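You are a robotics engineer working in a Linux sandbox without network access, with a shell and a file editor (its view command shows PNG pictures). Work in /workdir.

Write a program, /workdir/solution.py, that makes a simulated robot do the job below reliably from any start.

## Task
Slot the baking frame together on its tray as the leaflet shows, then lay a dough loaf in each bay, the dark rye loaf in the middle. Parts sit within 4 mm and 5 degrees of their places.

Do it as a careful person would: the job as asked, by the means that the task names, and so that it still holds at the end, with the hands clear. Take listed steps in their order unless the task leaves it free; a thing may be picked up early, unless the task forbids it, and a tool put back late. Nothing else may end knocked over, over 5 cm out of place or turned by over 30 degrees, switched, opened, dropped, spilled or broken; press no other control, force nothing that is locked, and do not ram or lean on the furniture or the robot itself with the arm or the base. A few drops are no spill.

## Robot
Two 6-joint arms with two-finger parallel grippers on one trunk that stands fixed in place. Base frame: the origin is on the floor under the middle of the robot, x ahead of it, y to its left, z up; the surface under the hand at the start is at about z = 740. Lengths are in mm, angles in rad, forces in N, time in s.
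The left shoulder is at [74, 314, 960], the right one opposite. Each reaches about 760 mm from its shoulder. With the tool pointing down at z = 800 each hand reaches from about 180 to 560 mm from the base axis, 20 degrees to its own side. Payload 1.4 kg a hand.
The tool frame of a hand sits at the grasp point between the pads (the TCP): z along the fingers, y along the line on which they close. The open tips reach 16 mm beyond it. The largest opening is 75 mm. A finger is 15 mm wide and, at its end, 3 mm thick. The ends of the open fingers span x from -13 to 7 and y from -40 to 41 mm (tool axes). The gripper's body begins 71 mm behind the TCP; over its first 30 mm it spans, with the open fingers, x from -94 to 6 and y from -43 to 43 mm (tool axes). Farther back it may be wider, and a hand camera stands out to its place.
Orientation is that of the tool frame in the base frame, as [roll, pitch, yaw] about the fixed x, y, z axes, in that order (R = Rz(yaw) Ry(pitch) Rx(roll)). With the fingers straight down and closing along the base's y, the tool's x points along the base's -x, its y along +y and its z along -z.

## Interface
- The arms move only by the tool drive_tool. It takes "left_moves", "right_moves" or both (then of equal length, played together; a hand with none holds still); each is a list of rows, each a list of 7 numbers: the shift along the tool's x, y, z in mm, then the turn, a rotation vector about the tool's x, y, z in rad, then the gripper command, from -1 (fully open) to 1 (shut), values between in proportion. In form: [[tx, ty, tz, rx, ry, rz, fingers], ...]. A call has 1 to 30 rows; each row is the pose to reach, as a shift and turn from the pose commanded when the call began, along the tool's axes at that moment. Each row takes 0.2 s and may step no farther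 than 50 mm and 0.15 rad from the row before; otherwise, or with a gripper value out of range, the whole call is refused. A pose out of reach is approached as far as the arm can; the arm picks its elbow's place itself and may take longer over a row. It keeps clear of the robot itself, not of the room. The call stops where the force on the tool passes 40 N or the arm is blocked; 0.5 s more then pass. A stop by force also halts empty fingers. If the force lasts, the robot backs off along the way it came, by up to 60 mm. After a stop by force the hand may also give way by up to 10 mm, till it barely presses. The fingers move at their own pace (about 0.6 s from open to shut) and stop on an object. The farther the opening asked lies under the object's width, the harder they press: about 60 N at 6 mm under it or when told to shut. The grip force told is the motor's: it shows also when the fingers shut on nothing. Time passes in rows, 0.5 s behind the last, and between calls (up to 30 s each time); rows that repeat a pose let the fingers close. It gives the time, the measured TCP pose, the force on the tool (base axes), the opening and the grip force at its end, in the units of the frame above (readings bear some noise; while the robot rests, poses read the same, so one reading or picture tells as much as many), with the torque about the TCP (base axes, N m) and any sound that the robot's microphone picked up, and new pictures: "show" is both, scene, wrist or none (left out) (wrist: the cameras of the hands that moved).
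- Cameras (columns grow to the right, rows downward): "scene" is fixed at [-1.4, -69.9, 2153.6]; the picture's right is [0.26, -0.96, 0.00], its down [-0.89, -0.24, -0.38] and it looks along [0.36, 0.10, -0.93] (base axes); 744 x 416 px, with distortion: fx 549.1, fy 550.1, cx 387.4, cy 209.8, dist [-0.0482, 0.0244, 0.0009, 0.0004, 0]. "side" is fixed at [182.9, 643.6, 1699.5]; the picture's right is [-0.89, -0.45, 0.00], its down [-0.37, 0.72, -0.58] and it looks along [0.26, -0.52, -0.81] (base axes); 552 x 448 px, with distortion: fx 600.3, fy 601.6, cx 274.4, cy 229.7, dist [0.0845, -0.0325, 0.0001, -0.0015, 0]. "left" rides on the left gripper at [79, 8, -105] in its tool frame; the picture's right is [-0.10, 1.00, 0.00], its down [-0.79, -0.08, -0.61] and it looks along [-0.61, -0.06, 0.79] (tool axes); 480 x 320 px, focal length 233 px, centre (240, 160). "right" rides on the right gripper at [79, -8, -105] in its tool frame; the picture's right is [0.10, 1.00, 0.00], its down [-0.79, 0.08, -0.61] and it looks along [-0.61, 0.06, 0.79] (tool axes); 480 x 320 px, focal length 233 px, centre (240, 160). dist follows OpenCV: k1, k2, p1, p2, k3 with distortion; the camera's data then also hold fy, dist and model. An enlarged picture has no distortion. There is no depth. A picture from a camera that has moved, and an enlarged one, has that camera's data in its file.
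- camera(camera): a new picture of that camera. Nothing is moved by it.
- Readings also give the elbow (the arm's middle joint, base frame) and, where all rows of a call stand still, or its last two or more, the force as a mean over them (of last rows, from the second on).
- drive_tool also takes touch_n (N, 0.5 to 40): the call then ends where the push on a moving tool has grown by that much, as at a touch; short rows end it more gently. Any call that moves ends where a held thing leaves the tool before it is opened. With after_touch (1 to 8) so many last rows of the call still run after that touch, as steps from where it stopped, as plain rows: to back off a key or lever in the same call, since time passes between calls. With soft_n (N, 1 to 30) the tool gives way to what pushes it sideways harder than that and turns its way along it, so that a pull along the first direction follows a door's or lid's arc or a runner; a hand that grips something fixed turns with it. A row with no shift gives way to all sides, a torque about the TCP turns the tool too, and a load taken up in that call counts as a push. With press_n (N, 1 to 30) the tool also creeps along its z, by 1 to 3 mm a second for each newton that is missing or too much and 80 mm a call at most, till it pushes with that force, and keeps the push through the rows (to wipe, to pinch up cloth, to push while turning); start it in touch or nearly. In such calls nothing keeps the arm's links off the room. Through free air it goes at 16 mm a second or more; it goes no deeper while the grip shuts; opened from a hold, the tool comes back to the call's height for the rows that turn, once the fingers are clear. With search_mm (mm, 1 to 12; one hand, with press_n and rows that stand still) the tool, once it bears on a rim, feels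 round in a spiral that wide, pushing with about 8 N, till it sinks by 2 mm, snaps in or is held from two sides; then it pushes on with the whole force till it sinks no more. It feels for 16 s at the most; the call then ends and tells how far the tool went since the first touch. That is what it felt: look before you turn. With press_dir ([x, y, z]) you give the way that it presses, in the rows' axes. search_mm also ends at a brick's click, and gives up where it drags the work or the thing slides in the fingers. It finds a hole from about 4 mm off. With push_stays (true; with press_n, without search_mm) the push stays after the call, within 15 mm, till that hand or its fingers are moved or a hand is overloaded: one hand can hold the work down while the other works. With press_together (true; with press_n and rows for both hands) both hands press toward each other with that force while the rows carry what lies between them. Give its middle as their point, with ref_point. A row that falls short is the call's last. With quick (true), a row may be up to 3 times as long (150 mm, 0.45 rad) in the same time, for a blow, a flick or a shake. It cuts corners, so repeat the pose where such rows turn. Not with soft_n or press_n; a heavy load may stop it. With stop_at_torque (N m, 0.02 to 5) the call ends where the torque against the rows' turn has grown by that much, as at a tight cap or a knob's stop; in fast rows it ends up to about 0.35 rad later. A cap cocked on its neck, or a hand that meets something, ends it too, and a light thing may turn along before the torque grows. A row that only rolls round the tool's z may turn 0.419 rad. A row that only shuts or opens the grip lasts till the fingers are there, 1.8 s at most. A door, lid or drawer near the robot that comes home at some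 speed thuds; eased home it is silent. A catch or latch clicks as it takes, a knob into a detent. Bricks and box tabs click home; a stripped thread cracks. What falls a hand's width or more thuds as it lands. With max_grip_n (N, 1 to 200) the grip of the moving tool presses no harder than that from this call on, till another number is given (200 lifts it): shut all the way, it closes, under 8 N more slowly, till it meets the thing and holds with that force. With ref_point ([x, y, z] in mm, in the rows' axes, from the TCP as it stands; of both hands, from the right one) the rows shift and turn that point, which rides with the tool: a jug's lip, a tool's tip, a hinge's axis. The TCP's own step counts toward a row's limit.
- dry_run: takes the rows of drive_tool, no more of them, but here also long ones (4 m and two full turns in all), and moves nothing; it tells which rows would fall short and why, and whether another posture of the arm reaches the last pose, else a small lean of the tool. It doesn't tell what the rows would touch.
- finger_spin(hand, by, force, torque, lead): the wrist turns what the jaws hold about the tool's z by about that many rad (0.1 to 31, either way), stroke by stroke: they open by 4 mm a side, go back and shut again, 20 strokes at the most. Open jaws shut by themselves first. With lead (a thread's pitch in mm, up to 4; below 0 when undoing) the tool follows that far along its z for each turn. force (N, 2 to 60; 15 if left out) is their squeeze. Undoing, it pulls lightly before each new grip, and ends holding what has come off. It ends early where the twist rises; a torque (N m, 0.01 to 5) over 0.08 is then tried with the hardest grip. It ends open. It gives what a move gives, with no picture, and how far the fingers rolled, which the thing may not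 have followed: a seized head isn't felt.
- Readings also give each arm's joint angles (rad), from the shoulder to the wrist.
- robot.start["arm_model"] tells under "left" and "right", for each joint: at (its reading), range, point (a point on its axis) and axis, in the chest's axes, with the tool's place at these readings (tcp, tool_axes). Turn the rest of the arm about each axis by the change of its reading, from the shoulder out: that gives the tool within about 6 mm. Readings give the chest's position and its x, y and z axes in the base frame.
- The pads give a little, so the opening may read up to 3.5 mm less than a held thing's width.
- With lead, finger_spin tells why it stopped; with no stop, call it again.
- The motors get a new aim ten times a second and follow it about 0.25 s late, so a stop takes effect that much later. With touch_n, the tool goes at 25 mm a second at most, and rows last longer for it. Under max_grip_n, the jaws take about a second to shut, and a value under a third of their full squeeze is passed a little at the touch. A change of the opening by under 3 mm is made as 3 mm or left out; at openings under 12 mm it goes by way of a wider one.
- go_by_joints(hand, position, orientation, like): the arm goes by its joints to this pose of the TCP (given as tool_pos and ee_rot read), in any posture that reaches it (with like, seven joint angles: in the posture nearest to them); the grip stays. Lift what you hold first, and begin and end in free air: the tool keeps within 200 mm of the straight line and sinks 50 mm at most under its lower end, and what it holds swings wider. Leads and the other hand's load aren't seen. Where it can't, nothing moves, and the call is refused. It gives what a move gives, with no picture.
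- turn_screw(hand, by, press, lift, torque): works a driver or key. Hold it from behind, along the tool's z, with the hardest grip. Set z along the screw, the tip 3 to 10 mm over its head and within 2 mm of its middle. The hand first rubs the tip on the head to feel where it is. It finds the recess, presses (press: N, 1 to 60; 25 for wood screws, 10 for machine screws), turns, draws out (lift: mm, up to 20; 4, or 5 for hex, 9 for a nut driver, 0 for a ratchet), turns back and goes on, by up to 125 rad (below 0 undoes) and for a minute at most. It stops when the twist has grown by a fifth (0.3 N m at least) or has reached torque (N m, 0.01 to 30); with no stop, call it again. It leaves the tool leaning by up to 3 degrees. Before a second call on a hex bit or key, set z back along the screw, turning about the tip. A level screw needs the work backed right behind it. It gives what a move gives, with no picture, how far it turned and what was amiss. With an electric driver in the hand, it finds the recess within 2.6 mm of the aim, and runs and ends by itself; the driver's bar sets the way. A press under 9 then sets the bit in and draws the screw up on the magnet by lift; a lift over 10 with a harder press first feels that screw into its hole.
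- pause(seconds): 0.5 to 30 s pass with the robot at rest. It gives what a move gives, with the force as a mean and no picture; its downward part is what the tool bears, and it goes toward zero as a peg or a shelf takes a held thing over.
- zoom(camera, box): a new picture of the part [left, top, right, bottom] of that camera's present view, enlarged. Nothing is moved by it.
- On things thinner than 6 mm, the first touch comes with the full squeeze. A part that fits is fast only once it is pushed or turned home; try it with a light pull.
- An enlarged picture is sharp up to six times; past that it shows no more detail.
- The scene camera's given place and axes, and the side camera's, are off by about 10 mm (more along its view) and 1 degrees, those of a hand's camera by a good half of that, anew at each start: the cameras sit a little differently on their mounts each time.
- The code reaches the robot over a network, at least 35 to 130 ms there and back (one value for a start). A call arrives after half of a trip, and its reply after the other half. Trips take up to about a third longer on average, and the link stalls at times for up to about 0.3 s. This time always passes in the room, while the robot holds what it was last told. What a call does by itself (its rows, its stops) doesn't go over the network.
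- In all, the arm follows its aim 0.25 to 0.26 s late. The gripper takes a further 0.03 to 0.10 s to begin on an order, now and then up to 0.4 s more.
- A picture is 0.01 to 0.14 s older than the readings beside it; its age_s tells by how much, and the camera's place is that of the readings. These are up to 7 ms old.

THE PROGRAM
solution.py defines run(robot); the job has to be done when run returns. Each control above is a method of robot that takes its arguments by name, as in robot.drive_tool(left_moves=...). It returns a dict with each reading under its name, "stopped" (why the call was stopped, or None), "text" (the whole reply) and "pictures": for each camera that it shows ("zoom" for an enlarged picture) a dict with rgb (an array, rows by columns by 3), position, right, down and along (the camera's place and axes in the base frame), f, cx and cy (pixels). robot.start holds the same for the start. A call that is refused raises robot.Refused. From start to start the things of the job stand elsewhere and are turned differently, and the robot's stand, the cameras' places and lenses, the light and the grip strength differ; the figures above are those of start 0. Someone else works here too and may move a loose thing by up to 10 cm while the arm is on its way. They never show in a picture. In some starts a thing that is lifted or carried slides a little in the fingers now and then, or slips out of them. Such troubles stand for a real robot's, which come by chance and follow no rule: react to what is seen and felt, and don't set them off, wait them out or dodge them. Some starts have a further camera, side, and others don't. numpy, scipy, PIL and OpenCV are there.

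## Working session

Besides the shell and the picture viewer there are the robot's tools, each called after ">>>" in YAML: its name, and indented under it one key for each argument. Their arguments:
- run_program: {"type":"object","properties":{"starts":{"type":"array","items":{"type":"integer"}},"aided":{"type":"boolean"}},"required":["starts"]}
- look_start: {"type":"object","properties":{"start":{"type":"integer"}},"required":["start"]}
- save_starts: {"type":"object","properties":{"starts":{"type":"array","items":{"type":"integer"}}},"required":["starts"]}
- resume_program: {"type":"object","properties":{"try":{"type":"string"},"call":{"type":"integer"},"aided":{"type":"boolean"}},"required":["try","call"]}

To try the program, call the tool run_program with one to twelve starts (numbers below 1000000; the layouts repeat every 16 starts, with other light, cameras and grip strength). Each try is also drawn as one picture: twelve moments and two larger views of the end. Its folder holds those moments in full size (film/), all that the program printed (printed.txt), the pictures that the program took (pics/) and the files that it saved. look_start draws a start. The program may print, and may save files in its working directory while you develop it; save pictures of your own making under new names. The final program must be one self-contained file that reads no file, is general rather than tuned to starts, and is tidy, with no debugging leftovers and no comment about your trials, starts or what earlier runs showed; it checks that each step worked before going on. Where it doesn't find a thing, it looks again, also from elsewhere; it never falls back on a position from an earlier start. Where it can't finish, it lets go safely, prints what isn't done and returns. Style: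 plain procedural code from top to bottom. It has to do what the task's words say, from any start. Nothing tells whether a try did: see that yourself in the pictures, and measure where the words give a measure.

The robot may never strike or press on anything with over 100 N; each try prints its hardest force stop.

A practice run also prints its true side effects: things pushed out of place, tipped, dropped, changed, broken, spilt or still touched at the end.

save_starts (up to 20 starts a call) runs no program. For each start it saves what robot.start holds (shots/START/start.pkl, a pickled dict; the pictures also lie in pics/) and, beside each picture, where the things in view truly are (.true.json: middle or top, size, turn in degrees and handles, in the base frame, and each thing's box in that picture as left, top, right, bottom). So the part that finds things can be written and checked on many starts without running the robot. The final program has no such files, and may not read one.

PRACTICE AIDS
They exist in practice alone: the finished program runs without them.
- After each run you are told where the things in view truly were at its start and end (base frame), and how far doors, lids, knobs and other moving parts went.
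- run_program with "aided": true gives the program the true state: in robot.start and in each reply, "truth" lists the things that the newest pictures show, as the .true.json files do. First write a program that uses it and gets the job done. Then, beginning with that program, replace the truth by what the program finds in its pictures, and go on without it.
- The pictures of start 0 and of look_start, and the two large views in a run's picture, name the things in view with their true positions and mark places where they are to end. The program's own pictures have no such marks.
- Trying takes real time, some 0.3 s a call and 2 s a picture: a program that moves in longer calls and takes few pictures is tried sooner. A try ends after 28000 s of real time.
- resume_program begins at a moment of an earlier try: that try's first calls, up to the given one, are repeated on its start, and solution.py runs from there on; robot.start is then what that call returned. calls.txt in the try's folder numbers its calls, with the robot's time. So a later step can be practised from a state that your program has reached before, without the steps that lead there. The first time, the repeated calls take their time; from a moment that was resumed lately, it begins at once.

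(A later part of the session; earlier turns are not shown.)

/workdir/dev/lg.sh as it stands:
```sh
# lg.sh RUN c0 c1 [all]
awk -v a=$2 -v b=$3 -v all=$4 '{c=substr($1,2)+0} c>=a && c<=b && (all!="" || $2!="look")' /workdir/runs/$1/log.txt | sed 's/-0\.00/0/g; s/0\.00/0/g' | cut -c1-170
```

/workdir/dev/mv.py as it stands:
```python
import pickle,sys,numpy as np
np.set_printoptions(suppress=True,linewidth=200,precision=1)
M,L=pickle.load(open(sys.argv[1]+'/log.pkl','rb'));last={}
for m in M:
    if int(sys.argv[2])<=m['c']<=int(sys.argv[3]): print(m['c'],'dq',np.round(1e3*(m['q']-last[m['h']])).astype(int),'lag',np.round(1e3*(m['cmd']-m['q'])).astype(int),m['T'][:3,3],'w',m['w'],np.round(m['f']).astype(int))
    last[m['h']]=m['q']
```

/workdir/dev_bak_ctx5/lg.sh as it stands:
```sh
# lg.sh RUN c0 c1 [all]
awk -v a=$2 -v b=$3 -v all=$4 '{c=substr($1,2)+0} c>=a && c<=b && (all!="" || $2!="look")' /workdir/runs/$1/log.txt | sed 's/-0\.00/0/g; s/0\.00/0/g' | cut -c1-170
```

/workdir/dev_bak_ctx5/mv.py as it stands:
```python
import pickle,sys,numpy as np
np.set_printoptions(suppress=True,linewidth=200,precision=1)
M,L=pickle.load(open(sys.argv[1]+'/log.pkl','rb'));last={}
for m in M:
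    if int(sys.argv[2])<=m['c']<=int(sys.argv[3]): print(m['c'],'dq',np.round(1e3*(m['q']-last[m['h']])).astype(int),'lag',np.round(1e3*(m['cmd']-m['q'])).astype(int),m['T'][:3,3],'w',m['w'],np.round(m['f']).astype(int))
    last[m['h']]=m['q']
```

```bash
cd /workdir && cat dev/p7.py
```

```text
# ---------------------------------------------------------------- taking and putting

LOAF_SQUEEZE = 3.5
LOAF_RELEASE = 56.0
LOAF_PATS = (49.0, LOAF_RELEASE) * 3  # they stop a loaf rocking and keep it midway between the fingers
LOAF_PINCH = 46.5
BOARD_RELEASE = THICK + 16
FLAT = np.array([1, 1, 0, 0, 0, 1])

# The heights at which a part is checked on its way down, how near it should be there, and how much height counts.
STAGES = {"long": ((22, 2.5, 0.3), (3.5, 1.3, 0.4)),
          "cross": ((HEIGHT + 6, 1.8, 0.3), (SLOT_DEPTH + 6, 1.3, 0.3)),
          "white": ((40, 2.0, 0.3), (0, 1.4, 0.6)),
          "rye": ((40, 2.0, 0.3), (0, 1.4, 0.6))}


def offset(thing, goal):
    """The step from the goal to the thing, whichever way round it lies."""
    T = placed(thing)
    return step_between(goal, T @ (HALF_TURN if T[:3, 0] @ goal[:3, 0] < 0 else np.eye(4)))


def let_go(world, arm, opening):
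    thing, arm["held"] = arm["held"], None
    thing.update(T=placed(thing), parent=None, shape=SHAPES[thing["kind"]])
    set_fingers(world, arm, opening)


def withdraw(world, arm):
    if apply(arm["tool"]["T"], key_points(arm))[:, 2].min() < FRAME_TOP + 10:
        slide(world, arm, backed(arm["tool"]["T"], 40), 7, free=False)
    rise(world, arm)


def keeps_hold(world, arm):
    """Tells whether the thing is still between the fingers; if not, it is no longer known where it is."""
    if arm["held"] and not 0.55 < arm["width"] / arm["held"]["shape"]["size"][1] < 1.3:
        SAY("DROPPED width %.1f" % arm["width"])  #DEV
        world["things"] = others_than(world, arm["held"])
        let_go(world, arm, min(OPEN, arm["width"] + 12))
        withdraw(world, arm)
    return arm["held"] is not None


def take(world, plan):
    """Shuts the fingers on the thing. Tells whether it was where it should be and is now between them."""
    arm, thing = plan["arm"], plan["thing"]

    def aim(height):
        return backed(stance(thing) @ plan["take"], height)

    make_way(world, arm)
    if not travel(world, arm, aim(60), plan["opening"]):
        return False
    look(world, arm, [thing], [thing])
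    if not is_seen(thing) or pose_costs(world, arm, thing, aim(2)[None], plan["points"], 0.02)[0] == np.inf:
        return False
    for height in (corners(thing)[:, 2].max() + 7 - apply(aim(0), plan["points"])[:, 2].min(), 0):
        slide(world, arm, aim(height), 8, height > 0)
        look(world, arm)
        if not is_seen(thing, 0.45 if height else 0.3):
            return False
        if not settle(world, arm, aim(height), 1.6, 0.3 if height else 0.8, 4, height > 0):
            return False
    SAY("grip miss %.1f" % miss(arm, aim(0), 1))  #DEV
    if miss(arm, aim(0), 1) > 8:
        return False
    set_fingers(world, arm, 0, max_grip_n=LOAF_SQUEEZE if is_loaf(thing) else 200)
    slip = step_between(inverse(plan["held"]), inverse(arm["tool"]["T"]) @ aim(0) @ inverse(plan["held"]))
    thing.update(T=nudge(inverse(plan["held"]), slip * (1, 0, 1, 0, 1, 0)), parent=arm["tool"], level=False)
    if is_loaf(thing):
        shape, squash = thing["shape"], (1, (arm["width"] + 0.8) / LOAF_SIZE[1], 1)
        thing["shape"] = dict(shape, hull=shape["hull"] * squash, blocks=shape["blocks"] * squash)
    arm["held"] = thing
    DEV["held"] = inverse(plan["held"])  #DEV
    return keeps_hold(world, arm)


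def watch(world, arm, around, widely=False):
    """Looks at the held thing and those around its goal, and follows what has slid. Tells whether all are there."""
    if not keeps_hold(world, arm):
        return False
    views = look(world, arm, [arm["held"]] + around, [arm["held"]] * widely)
    for thing in [t for t in [arm["held"]] + around if t["found"] < (0.45 if is_loaf(t) else 0.62) * t["shown"]]:
        before = dict(thing)
        follow_thing(world, views, thing, 6 if thing["parent"] else 3)
        SAY("stray %s %d/%d -> %d/%d %s" % (thing["kind"], before["found"], before["shown"], thing["found"], thing["shown"], fs(step_between(before["T"], thing["T"]))))  #DEV
        if thing["found"] < max(before["found"] + 0.1 * before["shown"], 0.4 * thing["shown"]):
            thing.update(before)
    return all(is_seen(t) for t in around if t["kind"] != "cross" and t["shown"] > 60)


def guide(world, arm, aim, around, within, upward):
    """Brings the loaded tool to the pose that aim() tells, by trimming and looking. Tells whether it got near."""
    for _ in range(3):
        if not keeps_hold(world, arm) or (arm["tool"]["T"] - aim())[2, 3] > 9:
            return False
        if not (settle(world, arm, aim(), 0.55 * within, upward) and watch(world, arm, around)):
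            return False
        SAY("z%d miss %.1f %s" % (placed(arm["held"])[2, 3], miss(arm, aim()), fs(step_between(aim() @ arm["held"]["T"], placed(arm["held"])))))  #DEV
        if miss(arm, aim()) < within:
            break
    return miss(arm, aim()) < within + 2


def put(world, arm, goal, around):
    """Carries the held thing to the pose that goal() tells and lowers it there. Tells whether it got there.

    With no things around it, the goal is a spot on the bare table.
    """
    thing = arm["held"]

    def aim(height):
        pose = goal() @ inverse(thing["T"])
        if is_loaf(thing) and around:
            height += max(4, FRAME_TOP - apply(pose, FINGER_WAIST)[2])
        return raised(pose, max(height, TABLE + 4 - apply(pose, gripper_points(arm["width"]))[:, 2].min()))

    if not (travel(world, arm, aim(0)) and watch(world, arm, around, True)):
        return False
    SAY("in hand " + fs(step_between(DEV["held"], thing["T"])) + " w%.1f" % arm["width"])  #DEV
    if pose_costs(world, arm, thing, aim(4)[None], gripper_points(20), 0.02)[0] == np.inf:
        return False
    if not around:
        return slide(world, arm, aim(25), 8) and watch(world, arm, []) and slide(world, arm, aim(3), 4, free=False)
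    for height, within, upward in STAGES[thing["kind"]]:
        if not (slide(world, arm, aim(height), 6) and guide(world, arm, lambda: aim(height), around, within, upward)):
            return False
    if thing["kind"] == "cross":
        if not (slide(world, arm, aim(-2), 4, free=False) and watch(world, arm, around)):
            return False
        SAY("seated " + fs(step_between(goal(), placed(thing))))  #DEV
        return corners(thing)[::2, 2].max() - goal()[2, 3] < 12
    return True


def release(world, arm, floor, around):
    """Lets go of the held thing just over its floor and draws back. Tells whether it is seen to rest there."""
    thing = arm["held"]
    let_go(world, arm, (LOAF_RELEASE if around else 64) if is_loaf(thing) else BOARD_RELEASE)
    if is_loaf(thing) and around:
        set_fingers(world, arm, *LOAF_PATS)
    thing["T"] = upright(*middle(thing)[:2], floor, yaw_of(thing["T"]))
    withdraw(world, arm)
    look(world, arm, [thing] + around, [thing])
    return is_seen(thing)


def set_down(world, arm):
    """Lowers what the hand holds till it rests on something, and lets go."""
    down = -arm["tool"]["T"][2, :3]
    depths = np.arange(0, max(1, corners(arm["held"])[:, 2].min() - TABLE), 5)[:30]
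    drive(world, arm, [[*(depth * down).tolist(), 0, 0, 0, 1] for depth in depths], touch_n=15)
    arm.update(command=arm["angles"], anchored=False)
    let_go(world, arm, min(OPEN, arm["width"] + 14))
    withdraw(world, arm)


def set_aside(world, arm, home):
    """Puts what the hand holds back where it came from, or on another free spot that it can reach."""
    thing = arm["held"]
    spots = [spot @ end for spot in [home] + free_spots(world, thing) for end in (np.eye(4), HALF_TURN)]
    costs = pose_costs(world, arm, thing, spots @ inverse(thing["T"]), gripper_points(arm["width"] + 16), 0.05)
    costs += [swing_cost(thing, placed(thing), spot) + np.linalg.norm((spot - home)[:3, 3]) / 100 for spot in spots]
    spot = spots[costs.argmin()]
    SAY("set aside %.1f %s" % (costs.min(), fmt(spot)))  #DEV
    if put(world, arm, lambda: spot, []):
        release(world, arm, spot[2, 3], [])
    elif keeps_hold(world, arm):
        set_down(world, arm)


def carry(world, plan, goal, around):
    """Takes a thing to its goal and lets go. If that fails, it ends on the table and all is looked over again."""
    arm, thing = plan["arm"], plan["thing"]
    if take(world, plan):
        home = upright(*placed(thing)[:3, 3], yaw_of(placed(thing)))
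        for _ in range(3):
            if put(world, arm, lambda: goal() @ plan["end"], around) and release(world, arm, goal()[2, 3], around):
                SAY("left at " + fs(offset(thing, goal())))  #DEV
                return
            if not keeps_hold(world, arm):
                break
            SAY("PUT FAILED")  #DEV
            rise(world, arm)
            follow_work(world, arm)
        if keeps_hold(world, arm):
            set_aside(world, arm, home)
    withdraw(world, arm)
    SAY("SEARCH")  #DEV
    search(world, ("tray", thing["kind"]))


def drag(world, board, goal, around):
    """Shifts the assembled frame on the tray by one of its cross boards."""
    plan = plan_move(world, board, board["T"], goal, snug=True)
    SAY("== drag " + desc(plan) + fs(offset(board, goal)))  #DEV
    if plan["cost"] == np.inf:
        return
    arm = plan["arm"]

    def aim():
        return raised(goal @ (HALF_TURN if placed(board)[:3, 0] @ goal[:3, 0] < 0 else np.eye(4)), 2) @ inverse(board["T"])

    if take(world, plan) and slide(world, arm, aim(), 3, free=False):
        guide(world, arm, aim, around, 1.2, 0.45)
    if keeps_hold(world, arm):
        let_go(world, arm, THICK + 12)
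    withdraw(world, arm)
    look(world, arm, around, [board] + [t for t in around if t["kind"] != "tray"])


def nudge_loaf(world, loaf, goal):
    """Reaches into the bay on both sides of a loaf that lies off its middle, pats it straight and slides it there."""
    plan = plan_move(world, loaf, raised(goal, 40), raised(goal, 12), snug=True)
    step = offset(loaf, goal)
    SAY("== nudge " + desc(plan) + fs(step))  #DEV
    if plan["cost"] == np.inf or abs(step[1]) + 15 * abs(step[5]) > 7:
        return
    arm, end = plan["arm"], goal @ plan["end"] @ plan["held"]
    end = raised(end, FRAME_TOP - apply(end, FINGER_WAIST)[2])
    start = frame(step[0] * goal[:3, 0]) @ end
    make_way(world, arm)
    if not travel(world, arm, backed(start, 40), LOAF_RELEASE):
        return
    look(world, arm)
    for height in (40, 0):
        slide(world, arm, backed(start, height), 5, height > 0)
        look(world, arm)
        settle(world, arm, backed(start, height), 1.0, 0.6, 4, height > 0)
    SAY("nudge miss " + fs(step_between(start, arm["tool"]["T"])))  #DEV
    if miss(arm, start, 1) < 6:
        set_fingers(world, arm, *LOAF_PATS, LOAF_PINCH, max_grip_n=LOAF_SQUEEZE)
        along = (arm["tool"]["T"] - start)[:3, 3] @ goal[:3, 0]
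        settle(world, arm, frame(along * goal[:3, 0]) @ end, 0.8, 0.5, 4, free=False)
        SAY("nudged " + fs(step_between(end, arm["tool"]["T"])) + " w%.1f" % arm["width"])  #DEV
        set_fingers(world, arm, LOAF_RELEASE, *LOAF_PATS)
    withdraw(world, arm)


def follow_work(world, arm):
    """Finds the tray again if it has been moved, and takes what stands on it along."""
    tray = of_kind(world, "tray")[0]
    if not is_seen(tray):
        views = fixed_views(world, QUARTERS[0])
        found = detect(views, ("tray",), [arm["held"]])
        if found:
            shift = found["T"] @ (HALF_TURN if found["T"][:3, 0] @ tray["T"][:3, 0] < 0 else np.eye(4)) @ inverse(tray["T"])
            for thing in [t for t in others_than(world, arm["held"]) if distance_to(tray, t["T"][:3, 3]) < 5]:
                thing["T"] = shift @ thing["T"]
                follow_thing(world, views, thing, 3)


# ---------------------------------------------------------------- the job

FRAME = [("long", y) for y in SLOTS["cross"]] + [("cross", x) for x in SLOTS["long"]]
BAYS = [("white", 88.0), ("rye", 0.0), ("white", -88.0)]
PLACES = FRAME + BAYS
NAMES = {"long": "long side", "cross": "cross board", "white": "white loaf", "rye": "rye loaf"}


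def place_on_tray(world, kind, at):
    """Where the leaflet has the part: at tells how far from the middle of the tray."""
    T = of_kind(world, "tray")[0]["T"]
    tray = upright(*T[:2, 3], TABLE + TRAY_FLOOR, yaw_of(T) % np.pi)
    return tray @ (upright(0, at, 0, 0) if kind == "long" else upright(at, 0, 0, np.pi / 2))


def occupant(world, kind, at):
    for thing in of_kind(world, kind):
        step = offset(thing, place_on_tray(world, kind, at))
        if not thing["parent"] and np.hypot(*step[:2]) < 25 and np.linalg.norm(step[3:]) < 0.6:
            return thing
    return None


def misplacement(world, kind, at):
    """The step from the part's place on the tray to the part."""
    thing = occupant(world, kind, at)
    return offset(thing, place_on_tray(world, kind, at)) if thing and thing["level"] else np.full(6, np.inf)


def is_within(step, share=1.0):
    """Whether a misplacement is within that share of what the task allows."""
    return np.hypot(*step[:2]) <= 4 * share and abs(step[5]) <= 5 * DEG * share


def goal_for(world, kind, at):
    """The part's place, adapted to the long sides that stand already."""
    goal = place_on_tray(world, kind, at)
    sides = [(y, occupant(world, "long", y)) for y in SLOTS["cross"] if kind != "long" or y != at]
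    sides = [nudge(place_on_tray(world, "long", y), offset(t, place_on_tray(world, "long", y))) for y, t in sides if t]
    if kind == "long":
        return nudge(goal, 0.6 * step_between(goal, sides[0] @ upright(0, 2 * at, 0, 0)) * FLAT) if sides else goal
    if len(sides) < 2:
        return goal
    a, b = (apply(T, (at, 0, 0)) for T in sides)
    adapted = upright(*(a + b)[:2] / 2, goal[2, 3], np.arctan2(*(b - a)[[1, 0]]))
    return adapted @ frame((np.clip(step_between(adapted, goal)[0], -3, 3) * (kind in LOAVES), 0, 0))


def is_seated(world, kind, at, slack):
    """Whether the part sits well enough to go on; slack widens the limit for a long side that stands free."""
    thing = occupant(world, kind, at)
    if not thing or not thing["level"]:
        return False
    if kind != "long" or any(occupant(world, "cross", x) for x in SLOTS["long"]):
        return True
    step = offset(thing, goal_for(world, kind, at))
    return max(abs(step[0]), abs(step[1]) + SLOTS["long"][-1] * abs(step[5])) < 1.7 * slack


def bring(world, kind, at):
    """Makes one move toward filling a place."""
    if lacking(world, (kind,)):
        search(world, ("tray", kind))
        if not of_kind(world, "tray") or is_seated(world, kind, at, 1):
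            return
    there, goal = occupant(world, kind, at), goal_for(world, kind, at)
    used = [occupant(world, *place) for place in PLACES if place != (kind, at)]
    things = [t for t in ([there] if there else others_than(world, *used)) if t["kind"] == kind and stance(t)[2, 2] > 0.8]
    if not things:
        return
    goal = raised(goal, 12 * (kind in LOAVES))
    plan = min((plan_move(world, t, stance(t), goal, kind in LOAVES) for t in things), key=lambda p: p["cost"])
    SAY("== %s %s %s" % (kind, at, desc(plan)))  #DEV
    if plan["cost"] < np.inf:
        around = of_kind(world, "tray") + [t for t in used if t and not is_loaf(t)]
        carry(world, plan, lambda: goal_for(world, kind, at), around)
        return
    make_way(world, None)
    plan = plan_detour(world, things, goal)
    SAY("== detour %s %s" % (desc(plan), fmt(plan.get("spot", goal))))  #DEV
    if plan["cost"] < np.inf:
        carry(world, plan, lambda: plan["spot"], [])


def centre_frame(world):
    """Drags the assembled frame toward the middle of the tray, if it stands off that. Tells whether it did."""
    steps = {place: misplacement(world, *place) for place in FRAME}
    if world["drags"] >= 4 or all(is_within(step, 0.65 + 0.08 * world["drags"]) for step in steps.values()):
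        return False
    world["drags"] += 1
    worst = max((FRAME[2], FRAME[-1]), key=lambda p: np.hypot(*steps[p][:2]) + SLOTS["cross"][1] * abs(steps[p][5]))
    around = of_kind(world, "tray") + [occupant(world, *place) for place in FRAME if place != worst]
    drag(world, occupant(world, *worst), place_on_tray(world, *worst), around)
    return True


def touch_up(world):
    """Pats the loaves that lie too far off their places. Tells whether there were any."""
    crooked = [bay for bay in BAYS if occupant(world, *bay) and not is_within(misplacement(world, *bay), 0.55)]
    for place in crooked:
        nudge_loaf(world, occupant(world, *place), goal_for(world, *place))
    return bool(crooked)


def inspect(world):
    """Looks the work over closely, with the arms aside."""
    search(world, ("tray",))
    if of_kind(world, "tray"):
        look(world, None, of_kind(world, "tray"))
        SAY("inspect " + " ".join("%s(%.1f %.1f %.1f)" % (p[0][0], *(misplacement(world, *p)[[0, 1, 5]] / (1, 1, DEG))) for p in PLACES))  #DEV


def assemble(world):
    """Fills the places in their order, and goes back to any whose part doesn't sit well."""
    tries = dict.fromkeys(PLACES + [None], 0)
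    inspected = False
    while of_kind(world, "tray"):
        places = FRAME + [bay for bay in BAYS if tries[bay] < 8]
        place = next((p for p in places if not is_seated(world, *p, 1 + 0.1 * tries[p])), None)
        if place is None and not inspected:
            inspect(world)
            inspected = True
            continue
        tries[place] += 1
        if tries[place] > (8 if place else 3):
            return
        inspected = False
        if place in FRAME:
            bring(world, *place)
        elif centre_frame(world):
            inspect(world)
        elif place:
            bring(world, *place)
        elif not touch_up(world):
            return


def report(world):
    if not of_kind(world, "tray"):
        print("Not done: the tray was not found.")
        return
    steps = [(kind, at, misplacement(world, kind, at)) for kind, at in PLACES]
    SAY("FINAL " + " ".join("%s(%.1f %.1f %.1f)" % (k[0], s[0], s[1], s[5] / DEG) for k, _, s in steps))  #DEV
    undone = ["the %s %+.0f mm from the tray's middle" % (NAMES[kind], at)
              for kind, at, step in steps if not is_within(step)]
    print("Not in place: " + "; ".join(undone) + "." if undone else "The frame is together and the loaves are in their bays.")


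def run(robot):
    start = robot.start
    world = dict(robot=robot, arms=[make_arm(start, hand) for hand in SIDE], things=[], cameras=[], drags=0)
    for name in ("scene", "side"):
        if name in start["pictures"]:
            picture = start["pictures"][name]
            camera = node(camera_pose(picture), spread((8, 8, 15), 0.7), name=name, gains=colour_cast([picture]))
            camera["whole"] = make_view(picture, camera)
            world["cameras"].append(camera)
    try:
        make_way(world, None)
        calibrate_fixed(world)
        for arm in world["arms"]:
            calibrate_arm(world, arm)
        if lacking(world, ("tray", "long", "cross")):
            search(world, ("tray", "long", "cross"))
        if world["things"]:
            world["ground"] = surroundings(world["things"], 15)[:, :2]
            assemble(world)
    except robot.Refused as refusal:
        print("The robot refused a call:", refusal)
        for arm in world["arms"]:
            if arm["held"]:
                set_down(world, arm)
    make_way(world, None)
    report(world)
```

```bash
cd /workdir && cat dev/p5.py
```

```text
# ---------------------------------------------------------------- finding things

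CELL = 2.5
GRID = np.stack(np.meshgrid(np.arange(60, 860, CELL), np.arange(-680, 680, CELL), indexing="ij"), -1)
UNSEEN = 0.4


def is_loaf(thing):
    return thing["kind"] in LOAVES


def corners(thing, T=None):
    a, b, h = thing["shape"]["size"]
    return apply(placed(thing) if T is None else T, box((-a / 2, a / 2), (-b / 2, b / 2), (0, h)))


def middle(thing):
    return corners(thing).mean(0)


def distance_to(thing, points):
    """Distance of points from the thing's box; below zero inside it."""
    half = thing["shape"]["size"] / 2
    beyond = abs(apply(inverse(placed(thing)), points) - UP * half[2]) - half
    return np.linalg.norm(np.maximum(beyond, 0), axis=-1) + np.minimum(beyond.max(-1), 0)


def resting_cov(thing, shift, angle, lift=0.1, tilt=0.1):
    """How unsure the pose of a resting thing is: along the table and about the upright, and out of that."""
    R = np.kron(np.eye(2), placed(thing)[:3, :3])
    return R.T @ spread((shift, shift, lift), (tilt, tilt, angle)) @ R


def evidence_for(view, colour, known):
    """From 0 to 1, how much each pixel looks like that colour; UNSEEN behind the robot and the known things."""
    image = cv2.GaussianBlur(view["image"], (0, 0), 0.8)
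    warm, yellow, light = warmth(image), yellowness(image), brightness(image)
    light = light - np.percentile(light, 75)
    evidence = {"wood": ramp(warm, 0.25, 0.42) * ramp(yellow, 0.01, 0.05),
                "white": ramp(yellow, 0.03, 0.07) * ramp(warm, 0.48, 0.38),
                "rye": ramp(warm, 0.22, 0.38) * ramp(yellow, 0.03, -0.02) * ramp(light, -0.1, -0.45),
                "dark": ramp(light, -0.3, -0.7) * ramp(warm, 0.25, 0.1),
                "table": ramp(light, -0.7, -0.5) * ramp(warm, 0.22, 0.14)}[colour].astype(np.float32)
    for block in view["screens"] + [corners(t) for t in known if t["kind"] != "tray"]:
        pixels, depth = project(view, block)
        if depth.min() > 10:
            cv2.fillConvexPoly(evidence, cv2.convexHull(np.round(pixels).astype(np.int32)), UNSEEN)
    return evidence


def from_above(view, image, z):
    """The picture as a map of the level z."""
    pixels, depth = project(view, np.dstack([GRID, np.full(GRID.shape[:2], z)]))
    pixels[depth < 25] = -9
    return cv2.remap(image, pixels.astype(np.float32), None, cv2.INTER_LINEAR, borderValue=UNSEEN)


def grain(view, z):
    """The direction of the edges in a map of the level z, as cosine and sine of twice their normal's angle."""
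    red = np.log(cv2.GaussianBlur(view["image"], (0, 0), 0.8)[..., 0] + 12)
    gx, gy = np.gradient(from_above(view, red, z))
    power = gx ** 2 + gy ** 2 + 0.025 ** 2
    return (gx ** 2 - gy ** 2) / power, 2 * gx * gy / power


def guesses(view, kind, roll, known, count=5):
    """Scored poses at which the footprint of such a thing, rolled about its length, fits the picture."""
    shape = SHAPES[kind]
    rolled = frame(R=turn((roll, 0, 0))) @ frame(-UP * shape["size"][2] / 2)
    a, b, h = abs(rolled[:3, :3] @ shape["size"]) / 2
    loaf = kind in LOAVES
    centre = TABLE + h + (PLANK_HEIGHT / 2 if loaf else 0)
    evidence = evidence_for(view, shape["colour"], known)
    footprint = np.min([from_above(view, evidence, centre + s * h * (0.4 if loaf else 0.9)) for s in (-1, 1)], 0)
    edges = grain(view, centre) if loaf else ()
    steps = np.arange(-int((a + b + 14) / CELL), int((a + b + 14) / CELL) + 1) * CELL
    x, y = np.meshgrid(steps, steps, indexing="ij")
    yaws = np.arange(0, np.pi, 0.2 if loaf else 4 / a)
    scores = []
    for yaw in yaws:
        u, v = abs(x * np.cos(yaw) + y * np.sin(yaw)), abs(y * np.cos(yaw) - x * np.sin(yaw))
        beyond = np.hypot(np.maximum(u - a + b, 0), v) - b if loaf else np.maximum(u - a, v - b)
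        inside, ring = beyond < 0, (beyond > 2) & (beyond < 12)
        sides, ends = ring & (u < 0.9 * a), ring & (v < b)
        score = cv2.filter2D(footprint, -1, inside / inside.sum() - 0.35 * sides / sides.sum() - 0.25 * ends / ends.sum())
        if loaf:
            rim, normal = abs(beyond) < 2.5, np.arctan2(*np.gradient(beyond)[::-1])
            score *= 0.6 + sum(cv2.filter2D(e, -1, f(2 * normal) * rim / rim.sum()) for e, f in zip(edges, (np.cos, np.sin)))
        scores.append(score)
    best, which = np.max(scores, 0), np.argmax(scores, 0)
    peaks = np.argwhere((best >= cv2.dilate(best, np.ones((9, 9)))) & (best > 0.33))
    peaks = sorted(map(tuple, peaks), key=lambda p: -best[p])[:count]
    return [node(upright(*GRID[p], centre, yaws[which[p]]) @ rolled, None, kind=kind, shape=shape, score=best[p], view=view)
            for p in peaks]


def overlaps(thing, others):
    length = thing["shape"]["size"][0]
    spine = middle(thing) + np.outer(np.linspace(-0.45, 0.45, 20) * length, placed(thing)[:3, 0])
    return any(np.mean(distance_to(other, spine) < 2) > 0.35 for other in others if "tray" not in (other["kind"], thing["kind"]))


def detect(views, kinds, known, rolls=(0,)):
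    """The clearest thing of one of those kinds that the views show apart from the known things, or None."""
    best, record = None, 1.15
    ranked = [g for view in views for kind in kinds for roll in rolls for g in guesses(view, kind, roll, known)]
    for thing in sorted(ranked, key=lambda g: -g["score"])[:12]:
        if thing["score"] + 0.88 < record or overlaps(thing, known):
            continue
        loose = (5, 9) if is_loaf(thing) else (6, 5) if abs(thing["T"][2, 2]) < 0.5 else (0.1, 0.1)
        thing["cov"] = resting_cov(thing, 3, 5 if is_loaf(thing) else 2, *loose)
        fit([thing.pop("view")], [thing], [thing], known, coarse=[thing])
        CAND.append(thing)  #DEV
        if thing["matched"] > max(0.45, record - thing["score"]) and not overlaps(thing, known):
            best, record = thing, thing["matched"] + thing["score"]
    return best


# ---------------------------------------------------------------- looking

PARTS = {"tray": 1, "long": 2, "cross": 4, "rye": 1, "white": 2}
QUARTERS = (box((170, 740), (-330, 560), (TABLE, TABLE + HEIGHT)), box((110, 790), (-620, -60), (TABLE, TABLE + HEIGHT)))


def screens(world, own=None):
    """The robot's blocks; of the arm whose camera looks, only its fingers and palm."""
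    blocks = [corners(beam(world["arms"][0]))]
    for arm in world["arms"]:
        blocks += arm_blocks(arm)[:9 if arm is own else None]
    return blocks


def hand_view(world, arm):
    expect_tool(arm)
    picture = world["robot"].camera(camera=arm["hand"])["pictures"][arm["hand"]]
    return make_view(picture, arm["camera"], screens(world, arm))


def fixed_views(world, points, cameras=None):
    """An enlarged picture of the room round these points from each fixed camera."""
    views = []
    for camera in cameras or world["cameras"]:
        size = np.array(camera["whole"]["image"].shape[1::-1])
        pixels = project(camera["whole"], points)[0]
        low, high = np.clip(pixels.min(0), 0, size), np.clip(pixels.max(0), 0, size)
        if (high - low).min() > 20:
            reply = world["robot"].zoom(camera=camera["name"], box=[int(v) for v in (*low, *high)])
            views.append(make_view(reply["pictures"]["zoom"], camera, screens(world)))
    return views


def surroundings(things, margin=30):
    return (np.vstack([corners(t) for t in things])[:, None] + box((-margin, margin), (-margin, margin), (0,))).reshape(-1, 3)


def others_than(world, *things):
    return [t for t in world["things"] if not any(t is thing for thing in things)]


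def of_kind(world, *kinds):
    return [t for t in world["things"] if t["kind"] in kinds]


def leeway(thing, scale):
    """The covariance of a thing that may have moved by about that many mm, as the fingers or its support let it."""
    if thing["parent"]:
        turns = (0.15, 1.6 * scale, 0.5 * scale) if is_loaf(thing) else (0.15, scale, 0.15)
        return spread((1.5 * scale, 0.2, scale), turns)
    if thing["kind"] == "tray":
        return resting_cov(thing, 0.7 * scale, 0.2 * scale, 0.02, 0.01)
    if thing.get("level"):
        return resting_cov(thing, scale, (2 if is_loaf(thing) else 0.5) * scale, 0.02, 0.02)
    if is_loaf(thing):
        return spread(1.3 * scale, (4 * scale, 2 * scale, 2 * scale))
    return resting_cov(thing, scale, 0.5 * scale, 0.6 * scale, 0.6 * scale)


def set_level(world, thing):
    """Puts a board that was seen all but flat on the table or the tray exactly on it, and a loaf on the tray too."""
    on_tray = any(distance_to(tray, (*middle(thing)[:2], TABLE + 1)) < 0 for tray in of_kind(world, "tray"))
    floor, T = TABLE + TRAY_FLOOR * on_tray, thing["T"]
    if is_loaf(thing):
        near = on_tray and abs(middle(thing)[2] - LOAF_SIZE[2] / 2 - floor) < 9
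    else:
        near = thing["kind"] != "tray" and abs(corners(thing)[::2, 2] - floor).max() < 8
    thing["level"] = near and not thing["parent"]
    if thing["level"]:
        thing["T"] = upright(*apply(T, 0.6 * thing["shape"]["size"][2] * UP)[:2], floor, yaw_of(T))


def follow_thing(world, views, thing, scale):
    """Finds a thing again that may have moved by a few times that many mm."""
    thing["cov"] = leeway(thing, scale)
    fit(views, [thing], [thing], others_than(world, thing), coarse=[thing])
    set_level(world, thing)


def look(world, arm, around=(), moved=()):
    """Corrects the hand's pose and the things' by new pictures.

    The fixed cameras join in where things to look around are given. Things that may have moved are sought widely.
    """
    views = (fixed_views(world, surroundings(around)) if around else []) + ([hand_view(world, arm)] if arm else [])
    tools = [arm["tool"]] if arm else []
    before = [t["T"] for t in world["things"]]
    for thing in moved:
        follow_thing(world, views, thing, 3)
    for thing in world["things"]:
        half_hidden = is_loaf(thing) and thing["parent"] and placed(thing)[2, 3] < FRAME_TOP - 25
        thing["cov"] = leeway(thing, 0.01 if half_hidden else 0.6)
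    unsure = [t for t in tools if np.trace(t["cov"][:3, :3]) > 8]
    cov = fit(views, world["things"], tools + world["things"], coarse=unsure)
    for thing, T in zip(world["things"], before):
        if thing["matched"] < 0.35:
            thing["T"] = T
    LOOKED(world, arm, views, moved)  #DEV
    if arm and views[-1]["found"] > 0.5 * views[-1]["shown"]:
        learn_errors(arm, cov[:6, :6])
    return views


def is_seen(thing, share=0.55):
    return thing["matched"] > share and thing["found"] > 0.7 * share * thing["shown"]


def lacking(world, kinds):
    return [kind for kind in kinds if len(of_kind(world, kind)) < PARTS[kind]]


def add_things(world, views, kinds):
    """Adds what the views show of the things of those kinds that are not known yet."""
    for group in (("tray",), ("long", "cross"), ("white",), ("rye",)):
        while wanted := lacking(world, [kind for kind in group if kind in kinds]):
            thing = detect(views, wanted, world["things"])
            if thing is None:
                break
            world["things"].append(thing)
            set_level(world, thing)


def calibrate_fixed(world):
    """Finds the things in the fixed cameras' pictures, and puts those cameras right by them."""
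    views, cameras = [], []
    for camera in world["cameras"]:
        own = fixed_views(world, QUARTERS[0], [camera]) + fixed_views(world, QUARTERS[1], [camera])
        solid = of_kind(world, "tray", "long", "cross")
        if solid:
            camera["cov"] = spread((12, 12, 20), 1.0)
            fit(own, solid, [camera], coarse=[camera])
            if sum(v["found"] for v in own) < 0.35 * sum(v["shown"] for v in own) + 100:
                continue
        add_things(world, own, ("tray", "long", "cross"))
        views, cameras = views + own, cameras + [camera]
        for thing in world["things"]:
            thing["cov"] = resting_cov(thing, 15, 3, 0.02, 0.02)
        fit(views, world["things"], cameras + world["things"])
    world["cameras"] = cameras
    add_things(world, views, LOAVES)
    LOOKED(world, None, views, world["things"])  #DEV


def calibrate_mount(arm, pictures):
    """Puts the hand's camera right by the open fingers in its pictures. Tells whether both were clear."""
    fingers = [node(frame((0, side * OPEN / 2, 0)), None, arm["tool"], shape=finger_shape(side, SIDE[arm["hand"]]))
               for side in (-1, 1)]
    fit([make_view(p, arm["camera"]) for p in pictures], fingers, [arm["camera"]], coarse=[arm["camera"]])
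    return min(f["matched"] for f in fingers) > 0.7


def lookout(arm, point, heading, tilt):
    """The reachable pose nearest to one from which the hand's camera sees the point clear of the fingers."""
    shoulder = apply(arm["chest"], arm["points"][0])
    heading += np.arctan2(*(point - shoulder)[[1, 0]])
    place = point - (30 + 200 * np.tan(tilt)) * np.array([np.cos(heading), np.sin(heading), 0])
    out = unit((place - shoulder) * (1, 1, 0))
    for shift in sorted(range(-400, 250, 20), key=abs):
        pose = tool_pose(*(place + shift * out)[:2], TABLE + 170, heading, tilt)
        if solve_angles(arm, pose)[1] > 0.1:
            break
    return pose


def make_way(world, arm):
    for other in world["arms"]:
        if other is not arm:
            park(world, other)


def calibrate_arm(world, arm):
    """Learns the errors of the hand's camera and of the arm by looking at the work in several postures."""
    make_way(world, arm)
    side, pictures = SIDE[arm["hand"]], [world["robot"].start["pictures"][arm["hand"]]]
    tray = middle(of_kind(world, "tray")[0]) if of_kind(world, "tray") else WORK_MIDDLE
    mounted = False
    for shift, heading, tilt in (((40, 120), 0, 12), ((90, 60), -50, 10), ((40, 180), 35, 0), ((0, -20), 0, 25)):
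        travel(world, arm, lookout(arm, tray + (shift[0], side * shift[1], 0), side * heading * DEG, tilt * DEG))
        if not mounted:
            pictures.append(world["robot"].camera(camera=arm["hand"])["pictures"][arm["hand"]])
            arm["camera"]["gains"] = colour_cast(pictures)
            mounted = calibrate_mount(arm, pictures)
        look(world, arm)


def refresh(world, views, kinds):
    """Follows the things that these views don't show where they were, and adds those of the kinds that are lacking."""
    for thing in world["things"]:
        thing["cov"] = leeway(thing, 0.6)
    if world["things"]:
        fit(views, world["things"], world["things"])
    for thing in [t for t in world["things"] if not t["parent"] and t["shown"] > 30 and not is_seen(t)]:
        follow_thing(world, views, thing, 4)
        if not is_seen(thing):
            SAY("lost %s %.2f %d/%d" % (thing["kind"], thing["matched"], thing["found"], thing["shown"]))  #DEV
            world["things"] = others_than(world, thing)
    add_things(world, views, kinds)


def overview(world):
    return fixed_views(world, QUARTERS[0]) + fixed_views(world, QUARTERS[1])


def search(world, kinds):
    """Looks over the table with the arms aside, and then with the hands' cameras while one of the kinds is lacking."""
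    make_way(world, None)
    refresh(world, overview(world), PARTS)
    for arm in world["arms"][::-1 if kinds[-1] in LOAVES else 1]:
        for x, y in ((230, 440), (260, 180), (430, 380), (430, 60), (620, 330), (620, 60), (400, 600)):
            if not lacking(world, kinds):
                return
            make_way(world, arm)
            travel(world, arm, lookout(arm, np.array([x, SIDE[arm["hand"]] * y, TABLE]), 0, 0.3 * ramp(x, 300, 620)))
            add_things(world, look(world, arm) + fixed_views(world, QUARTERS[kinds[-1] in LOAVES]), kinds)
```

```bash
cd /workdir && cat dev/ll.sh; ls runs | tail -20; sh dev/ll.sh 015_start43 | grep -v " X" | head -70
```

```text
# ll.sh RUN [pattern] : compact log from the first loaf on
awk "/${2:-== (white|rye)}/{p=1} p" /workdir/runs/$1/log.txt | grep -v ' look \| z[78][0-9][0-9] miss' | sed 's/-0\.00/0/g; s/0\.00/0/g; s/stopped in row/row/; s/(right hand): the held thing.*//; s/(left hand): the held thing.*//; s/ tilt 0.0 0.0//; s/\(\.[0-9]\)[0-9]/\1/g; s/\.0 / /g; s/grip miss/gm/' | awk '/==/{printf "\n%s ",$1} {$1=""; printf "%s;", substr($0,1,150)}' | sed 's/==//' | cut -c1-${3:-330}; echo
011_start12
012_start0
012_start11
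012_start17
012_start2
012_start28
012_start9
013_start32
013_start34
013_start41
013_start44
014_start41
014_start44
014_start50
015_start33
015_start34
015_start38
015_start41
015_start43
015_start44

c299   white 88 R0(u4 t-0); gm 1.3; in hand [1.1 -0.1 1.3 | 0 -1 -0.4] w45.0; left at [2.3 0.7 0 | 0 0 0.4];
c338   rye 0 R4(u-1 t-24); SEARCH;
c351   rye 0 R12(u-1 t-24); SEARCH;
c364   rye 0 R10(u-1 t-24); SEARCH;
c377   rye 0 R9(u-1 t-24); SEARCH;
c390   rye 0 R8(u-1 t-24); SEARCH;
c404   rye 0 R8(u-1 t-24); SEARCH;
c418   rye 0 R8(u-1 t-24); SEARCH;
c432   rye 0 R7(u-1 t-24); SEARCH;
c446   white -88 R0(u4 t-0); SEARCH;
c458   white -88 R0(u4 t-0); SEARCH;
c469   white -88 R0(u4 t-0); SEARCH;
c480   white -88 R0(u4 t-0); SEARCH;
c491   white -88 R0(u4 t-0); SEARCH;
c502   white -88 R0(u4 t-0); SEARCH;
c513   white -88 R0(u4 t-0); SEARCH;
c524   white -88 R0(u4 t-0); SEARCH; inspect l(-2.4 -0.1 -0.3) l(-1.5 0.6 -0.4) c(1.7 1.5 -0.4) c(1.1 1.3 -0.5) c(0.5 0.7 -0.4) c(-0.7 1.3 -0.4) w(1.6 2.1 -0.9) r(inf inf inf) w(inf inf ;
c541   nudge L7(u4 t-0)[1.6 0.1 0 | 0 0 -0.4]; nudge miss [0.4 0.4 -1 | -0 0.1 0.0]; STOPPED row 22; nudged [1.7 0.9 1.7 | 0.2 0.2 0.2] w44.7; inspect l(-2.8 -0.2 -0.4) l(-1.3 0.5 -0.4) c(1.7 1.8 -0.4) c(1.1 1.6 -0.5) c(0.4 1 -0.5) c(-0.8 1.5 -0.7) w(1.2 1.9 -0.6) r(inf inf inf) w(inf inf in;
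c566   drag R0(u20 t-0)[1.7 1.8 0.1 | 0 0 -0.4]; gm 1.2; inspect l(-0.8 -0.5 -0.2) l(-0.8 0.2 -0.2) c(0.2 0.3 -0.0) c(0.6 0.7 -0.1) c(0.2 0.3 -0.5) c(-0.8 0.3 -0.3) w(0.7 1.4 -1.1) r(inf inf inf) w(inf inf ; inspect l(-0.9 -0.5 -0.2) l(-0.8 0.2 -0.3) c(0.3 0.3 -0.0) c(0.7 0.7 -0.1) c(0.3 0.3 -0.5) c(-0.8 0.3 -0.2) w(0.8 1.4 -1.2
```

```bash
cd /workdir && sh dev/lg.sh 015_start43 336 352 1 | cut -c1-260; echo; sh dev/lg.sh 015_start43 445 459 1 | cut -c1-260; cat dev/sh.py; cat dev/dbg.py
```

```text
c338   look 199/212 780/887 415/446 r d[-0.4 0.5 -0.5 | 0.07 -0.11 -0.13] w:0.83
c338 left at [2.3 0.7 0.0 | 0 0 0.43]
c338 == rye 0.0 R4(u-1 t-24)
c342   look 0/0 32/36 162/174 r d[-0.8 -1.3 -0.3 | 0.14 -0.07 0.14] r:0.78
c344   look 91/100 r d[-0.2 -0.1 0.3 | 0 -0.01 0.01]
c346 SEARCH
c351 == rye 0.0 R12(u-1 t-24)

c446 == white -88.0 R0(u4 t-0)
c450   look 0/0 66/67 215/250 r d[1.0 -0.6 1.4 | -0.15 -0.33 -0.04] w:0.92
c452   look 193/225 r d[0.2 0.1 0.2 | -0.17 -0.13 -0.03]
c453 SEARCH
c458 == white -88.0 R0(u4 t-0)
exec(open('/workdir/dev/lib.py').read())
def crop(i):
    m=i.max(2)>12; return i[:np.flatnonzero(m.sum(1)>20)[-1]+1,:np.flatnonzero(m.sum(0)>20)[-1]+1]
ims=[crop(cv2.imread('%s/l%03d.jpg'%(sys.argv[1],int(c)))) for c in sys.argv[2:]]
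ims=[cv2.resize(i,(int(i.shape[1]*260/i.shape[0]),260),interpolation=cv2.INTER_AREA) for i in ims]
rows=[[]]
for i in ims:
    if sum(j.shape[1] for j in rows[-1])+i.shape[1]>1300 and rows[-1]: rows.append([])
    rows[-1].append(i)
sheet([np.hstack(r) for r in rows],1,'/workdir/v/a.png')
import pickle,sys,time
np.set_printoptions(suppress=True,linewidth=200,precision=2)
LAST={}
def DEBUG(views,matches): LAST['v']=views; LAST['m']=matches
def draw(view,matches=None,k=2):
    im=cv2.resize(np.clip(view['image'],0,255).astype(np.uint8)[:,:,::-1],None,fx=k,fy=k,interpolation=cv2.INTER_CUBIC).copy()
    for s,t,c in (matches if matches is not None else LAST['m']):
        if s['view'] is not view: continue
        p=(pixel_rates(s,[])[0]+.5)*k-.5
        for a,m,cc,o in zip(p,s['miss'],c,s['outline']):
            col=((0,255,0) if o else (255,255,0)) if cc>.2 and abs(m)<1.3 else ((0,0,255) if o else (255,0,255))
            cv2.circle(im,(int(round(a[0]*16)),int(round(a[1]*16))),12,col,-1,cv2.LINE_AA,4)
    return im
def sheet(ims,cols,path,w=None):
    if w: ims=[cv2.resize(i,(w,int(i.shape[0]*w/i.shape[1])),interpolation=cv2.INTER_AREA) for i in ims]
    H=max(i.shape[0] for i in ims);W=max(i.shape[1] for i in ims);rows=(len(ims)+cols-1)//cols
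    o=np.zeros((rows*H,cols*W,3),np.uint8)
    for k,i in enumerate(ims): o[k//cols*H:k//cols*H+i.shape[0],k%cols*W:k%cols*W+i.shape[1]]=i if i.ndim==3 else i[...,None]
    cv2.imwrite(path,o)
def fmt(T): return '(%.1f %.1f %.1f) yaw %.2f tilt %.1f %.1f'%(*T[:3,3],yaw_of(T)/DEG,T[2,0]/DEG,T[2,1]/DEG)
def fs(s): return '[%.1f %.1f %.1f | %.2f %.2f %.2f]'%(*s[:3],*(np.array(s[3:])/DEG))
CAND=[]
def desc(p):
    if p['cost']==np.inf: return 'X'
    T=p['take'];e=T[0,0]<0;T=T if e else HALF_TURN@T;a=Rotation.from_matrix(T[:3,:3]@TOOL_DOWN).as_euler('ZXY',degrees=True)
    return '%s%.0f(u%.0f t%.0f%s%s)'%(p['arm']['hand'][0].upper(),p['cost'],-T[0,3],-a[2],' l%.0f'%a[1] if abs(a[1])>1 else '',' s' if abs(a[0])>1 else '')

DEV=dict(n=0,calls=0,truth=None,t=0,log=None,moves=[],looks=[])
def SAY(t):
    if DEV['log']: DEV['log'].write('c%d %s\n'%(DEV['calls'],t));DEV['log'].flush()
def NOTE(arm,reply):
    DEV['moves'].append(dict(c=DEV['calls'],h=arm['hand'],cmd=arm['command'],q=arm['angles'],w=arm['width'],f=reply[arm['hand']+'_contact_force'],band=arm['band'],sag=arm['sag'],T=arm['tool']['T']))
    for k in reply:
        if 'sound' in k and reply[k]: SAY('SOUND '+str(reply[k]))
def LOOKED(world,arm,views,moved):
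    if not DEV['log'] or not views: return
    DEV['n']+=1;sheet([draw(v,k=1) for v in views],3,'l%03d.jpg'%DEV['calls'])
    t='  look '+' '.join('%d/%d'%(v['found'],v['shown']) for v in views)
    if arm: t+=' %s d%s'%(arm['hand'][0],fs(step_between(true_pose(arm,arm['angles']),arm['tool']['T'])))
    t+=''.join(' %s:%.2f'%(m['kind'][0],m['matched']) for m in moved)
    SAY(t)
    DEV['looks'].append(dict(c=DEV['calls'],truth=DEV['truth'],things=[(m['kind'],placed(m),m['parent'] is not None) for m in world['things']],cams=[placed(v['camera']) for v in views],gains=[v['camera']['gains'] for v in views],screens=[np.array(v['screens'],np.float32) for v in views],tool=arm and arm['tool']['T']))
class Spy:
    def __init__(s,r): s.r=r;s.start=r.start;s.Refused=r.Refused
    def __getattr__(s,n):
        def f(**k):
            DEV['calls']+=1;r=getattr(s.r,n)(**k);DEV['t']=r.get('time_s',DEV['t'])
            if r.get('truth') and (n=='zoom' and k['camera']=='scene'): DEV['truth']=r['truth']
            return r
        return f
if 'run' in globals():
    _run=run
    def run(robot):
        DEV['log']=open('log.txt','w');t=time.time()
        try: _run(Spy(robot))
        finally: pickle.dump((DEV['moves'],DEV['looks']),open('log.pkl','wb'));print('calls',DEV['calls'],'real %.0f'%(time.time()-t))
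```

```bash
cd /workdir && python dev/sh.py runs/015_start43 342 344 450 452; python dev/mv.py runs/015_start43 449 454 | cut -c1-220;  python dev/mv.py runs/015_start43 341 347 | cut -c1-220
```

```text
451 dq [ 17  44  52 -90 -26   2] lag [ 16  27  78 -78 -13  12] [ 451.5 -476.2  833.4] w 70.2 [ 1 -1  2]
453 dq [  -4  -16 -120  118    1   -5] lag [  9 -41  84 -73   0  -5] [ 460.9 -479.7  867. ] w 70.2 [ 0  0 -3]
454 dq [-748 -647  414  261  -17 -889] lag [ -6 -23  56 -52 -16   7] [ 173.  -541.6  987.3] w 70.2 [ 1  0 -3]
343 dq [  -4   54   89 -128  -19   21] lag [ -6  47  57 -92 -23  28] [ 181.8 -473.3  820.2] w 70.2 [0 0 2]
345 dq [  4  50 -37  26   0   0] lag [ -5  46  35 -60 -25  16] [ 183.3 -473.8  816.4] w 70.2 [-2  1  1]
346 dq [  26  -86 -171  250   25  -42] lag [  9   1  40 -51   0   1] [ 206.  -476.7  872.3] w 70.2 [ 0 -1 -3]
347 dq [-478 -262 -303  223  188 -232] lag [ -4 -22  59 -51  -2   5] [ 174.2 -541.2  987.5] w 70.2 [ 0  0 -2]
```

View /workdir/v/a.png

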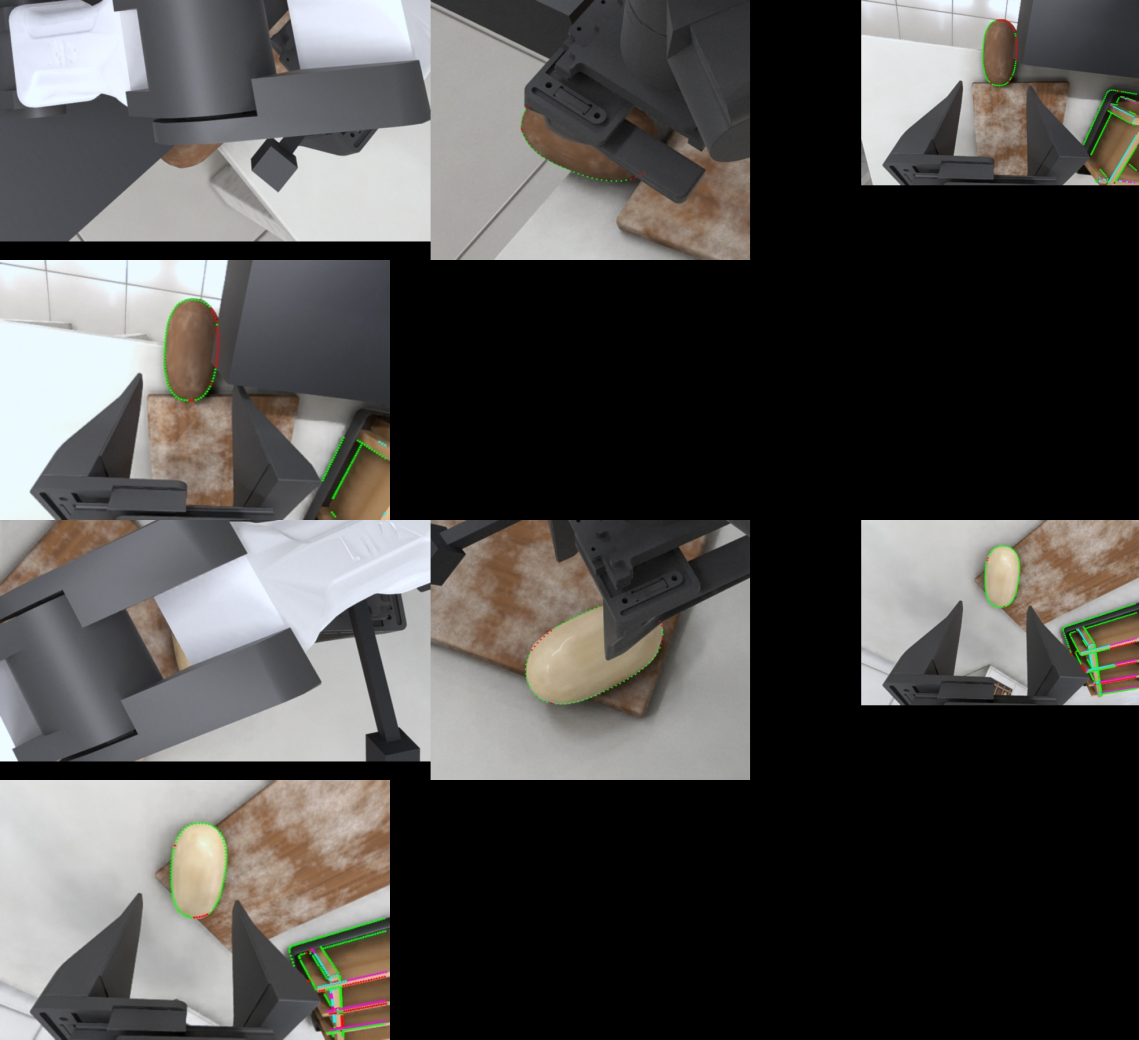

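```bash
cd /workdir && python dev/mv.py runs/015_start43 330 345 | cut -c1-220; grep -n "^ *3\(3[6-9]\|4[0-4]\)\b" runs/015_start43/calls.txt | cut -c1-250
```

```text
332 dq [ 0 -2 -1  2 -1  0] lag [ -1 -15  -5  -9  -3  -7] [312.3 -19.5 782.2] w 54.6 [ 0  0 -3]
333 dq [-1 -1 -1  2  0 -1] lag [ -1 -14  -4 -11  -2  -6] [312.4 -19.7 782.7] w 55.2 [-1  0 -2]
334 dq [ -4 -81 -57 129   0   3] lag [ -4 -29 -14   7   2   6] [313.7 -19.6 827.2] w 56.1 [-1  0 -4]
335 dq [ -1 -32 -38  59   0   0] lag [ -4 -33  -7   6   1   7] [315.4 -18.1 849.1] w 56.1 [ 0  0 -3]
339 dq [-1362  -384   728   -57  -219  1431] lag [ -6  15 -15  12 -12   9] [ 194.  -475.6  849. ] w 70.2 [-4  4  0]
343 dq [  -4   54   89 -128  -19   21] lag [ -6  47  57 -92 -23  28] [ 181.8 -473.3  820.2] w 70.2 [0 0 2]
345 dq [  4  50 -37  26   0   0] lag [ -5  46  35 -60 -25  16] [ 183.3 -473.8  816.4] w 70.2 [-2  1  1]
336:336 542.0 s zoom
337:337 542.1 s zoom
338:338 542.2 s camera
339:339 549.4 s drive_tool
340:340 549.5 s zoom
341:341 549.6 s zoom
342:342 549.8 s camera
343:343 552.8 s drive_tool
344:344 553.0 s camera
```

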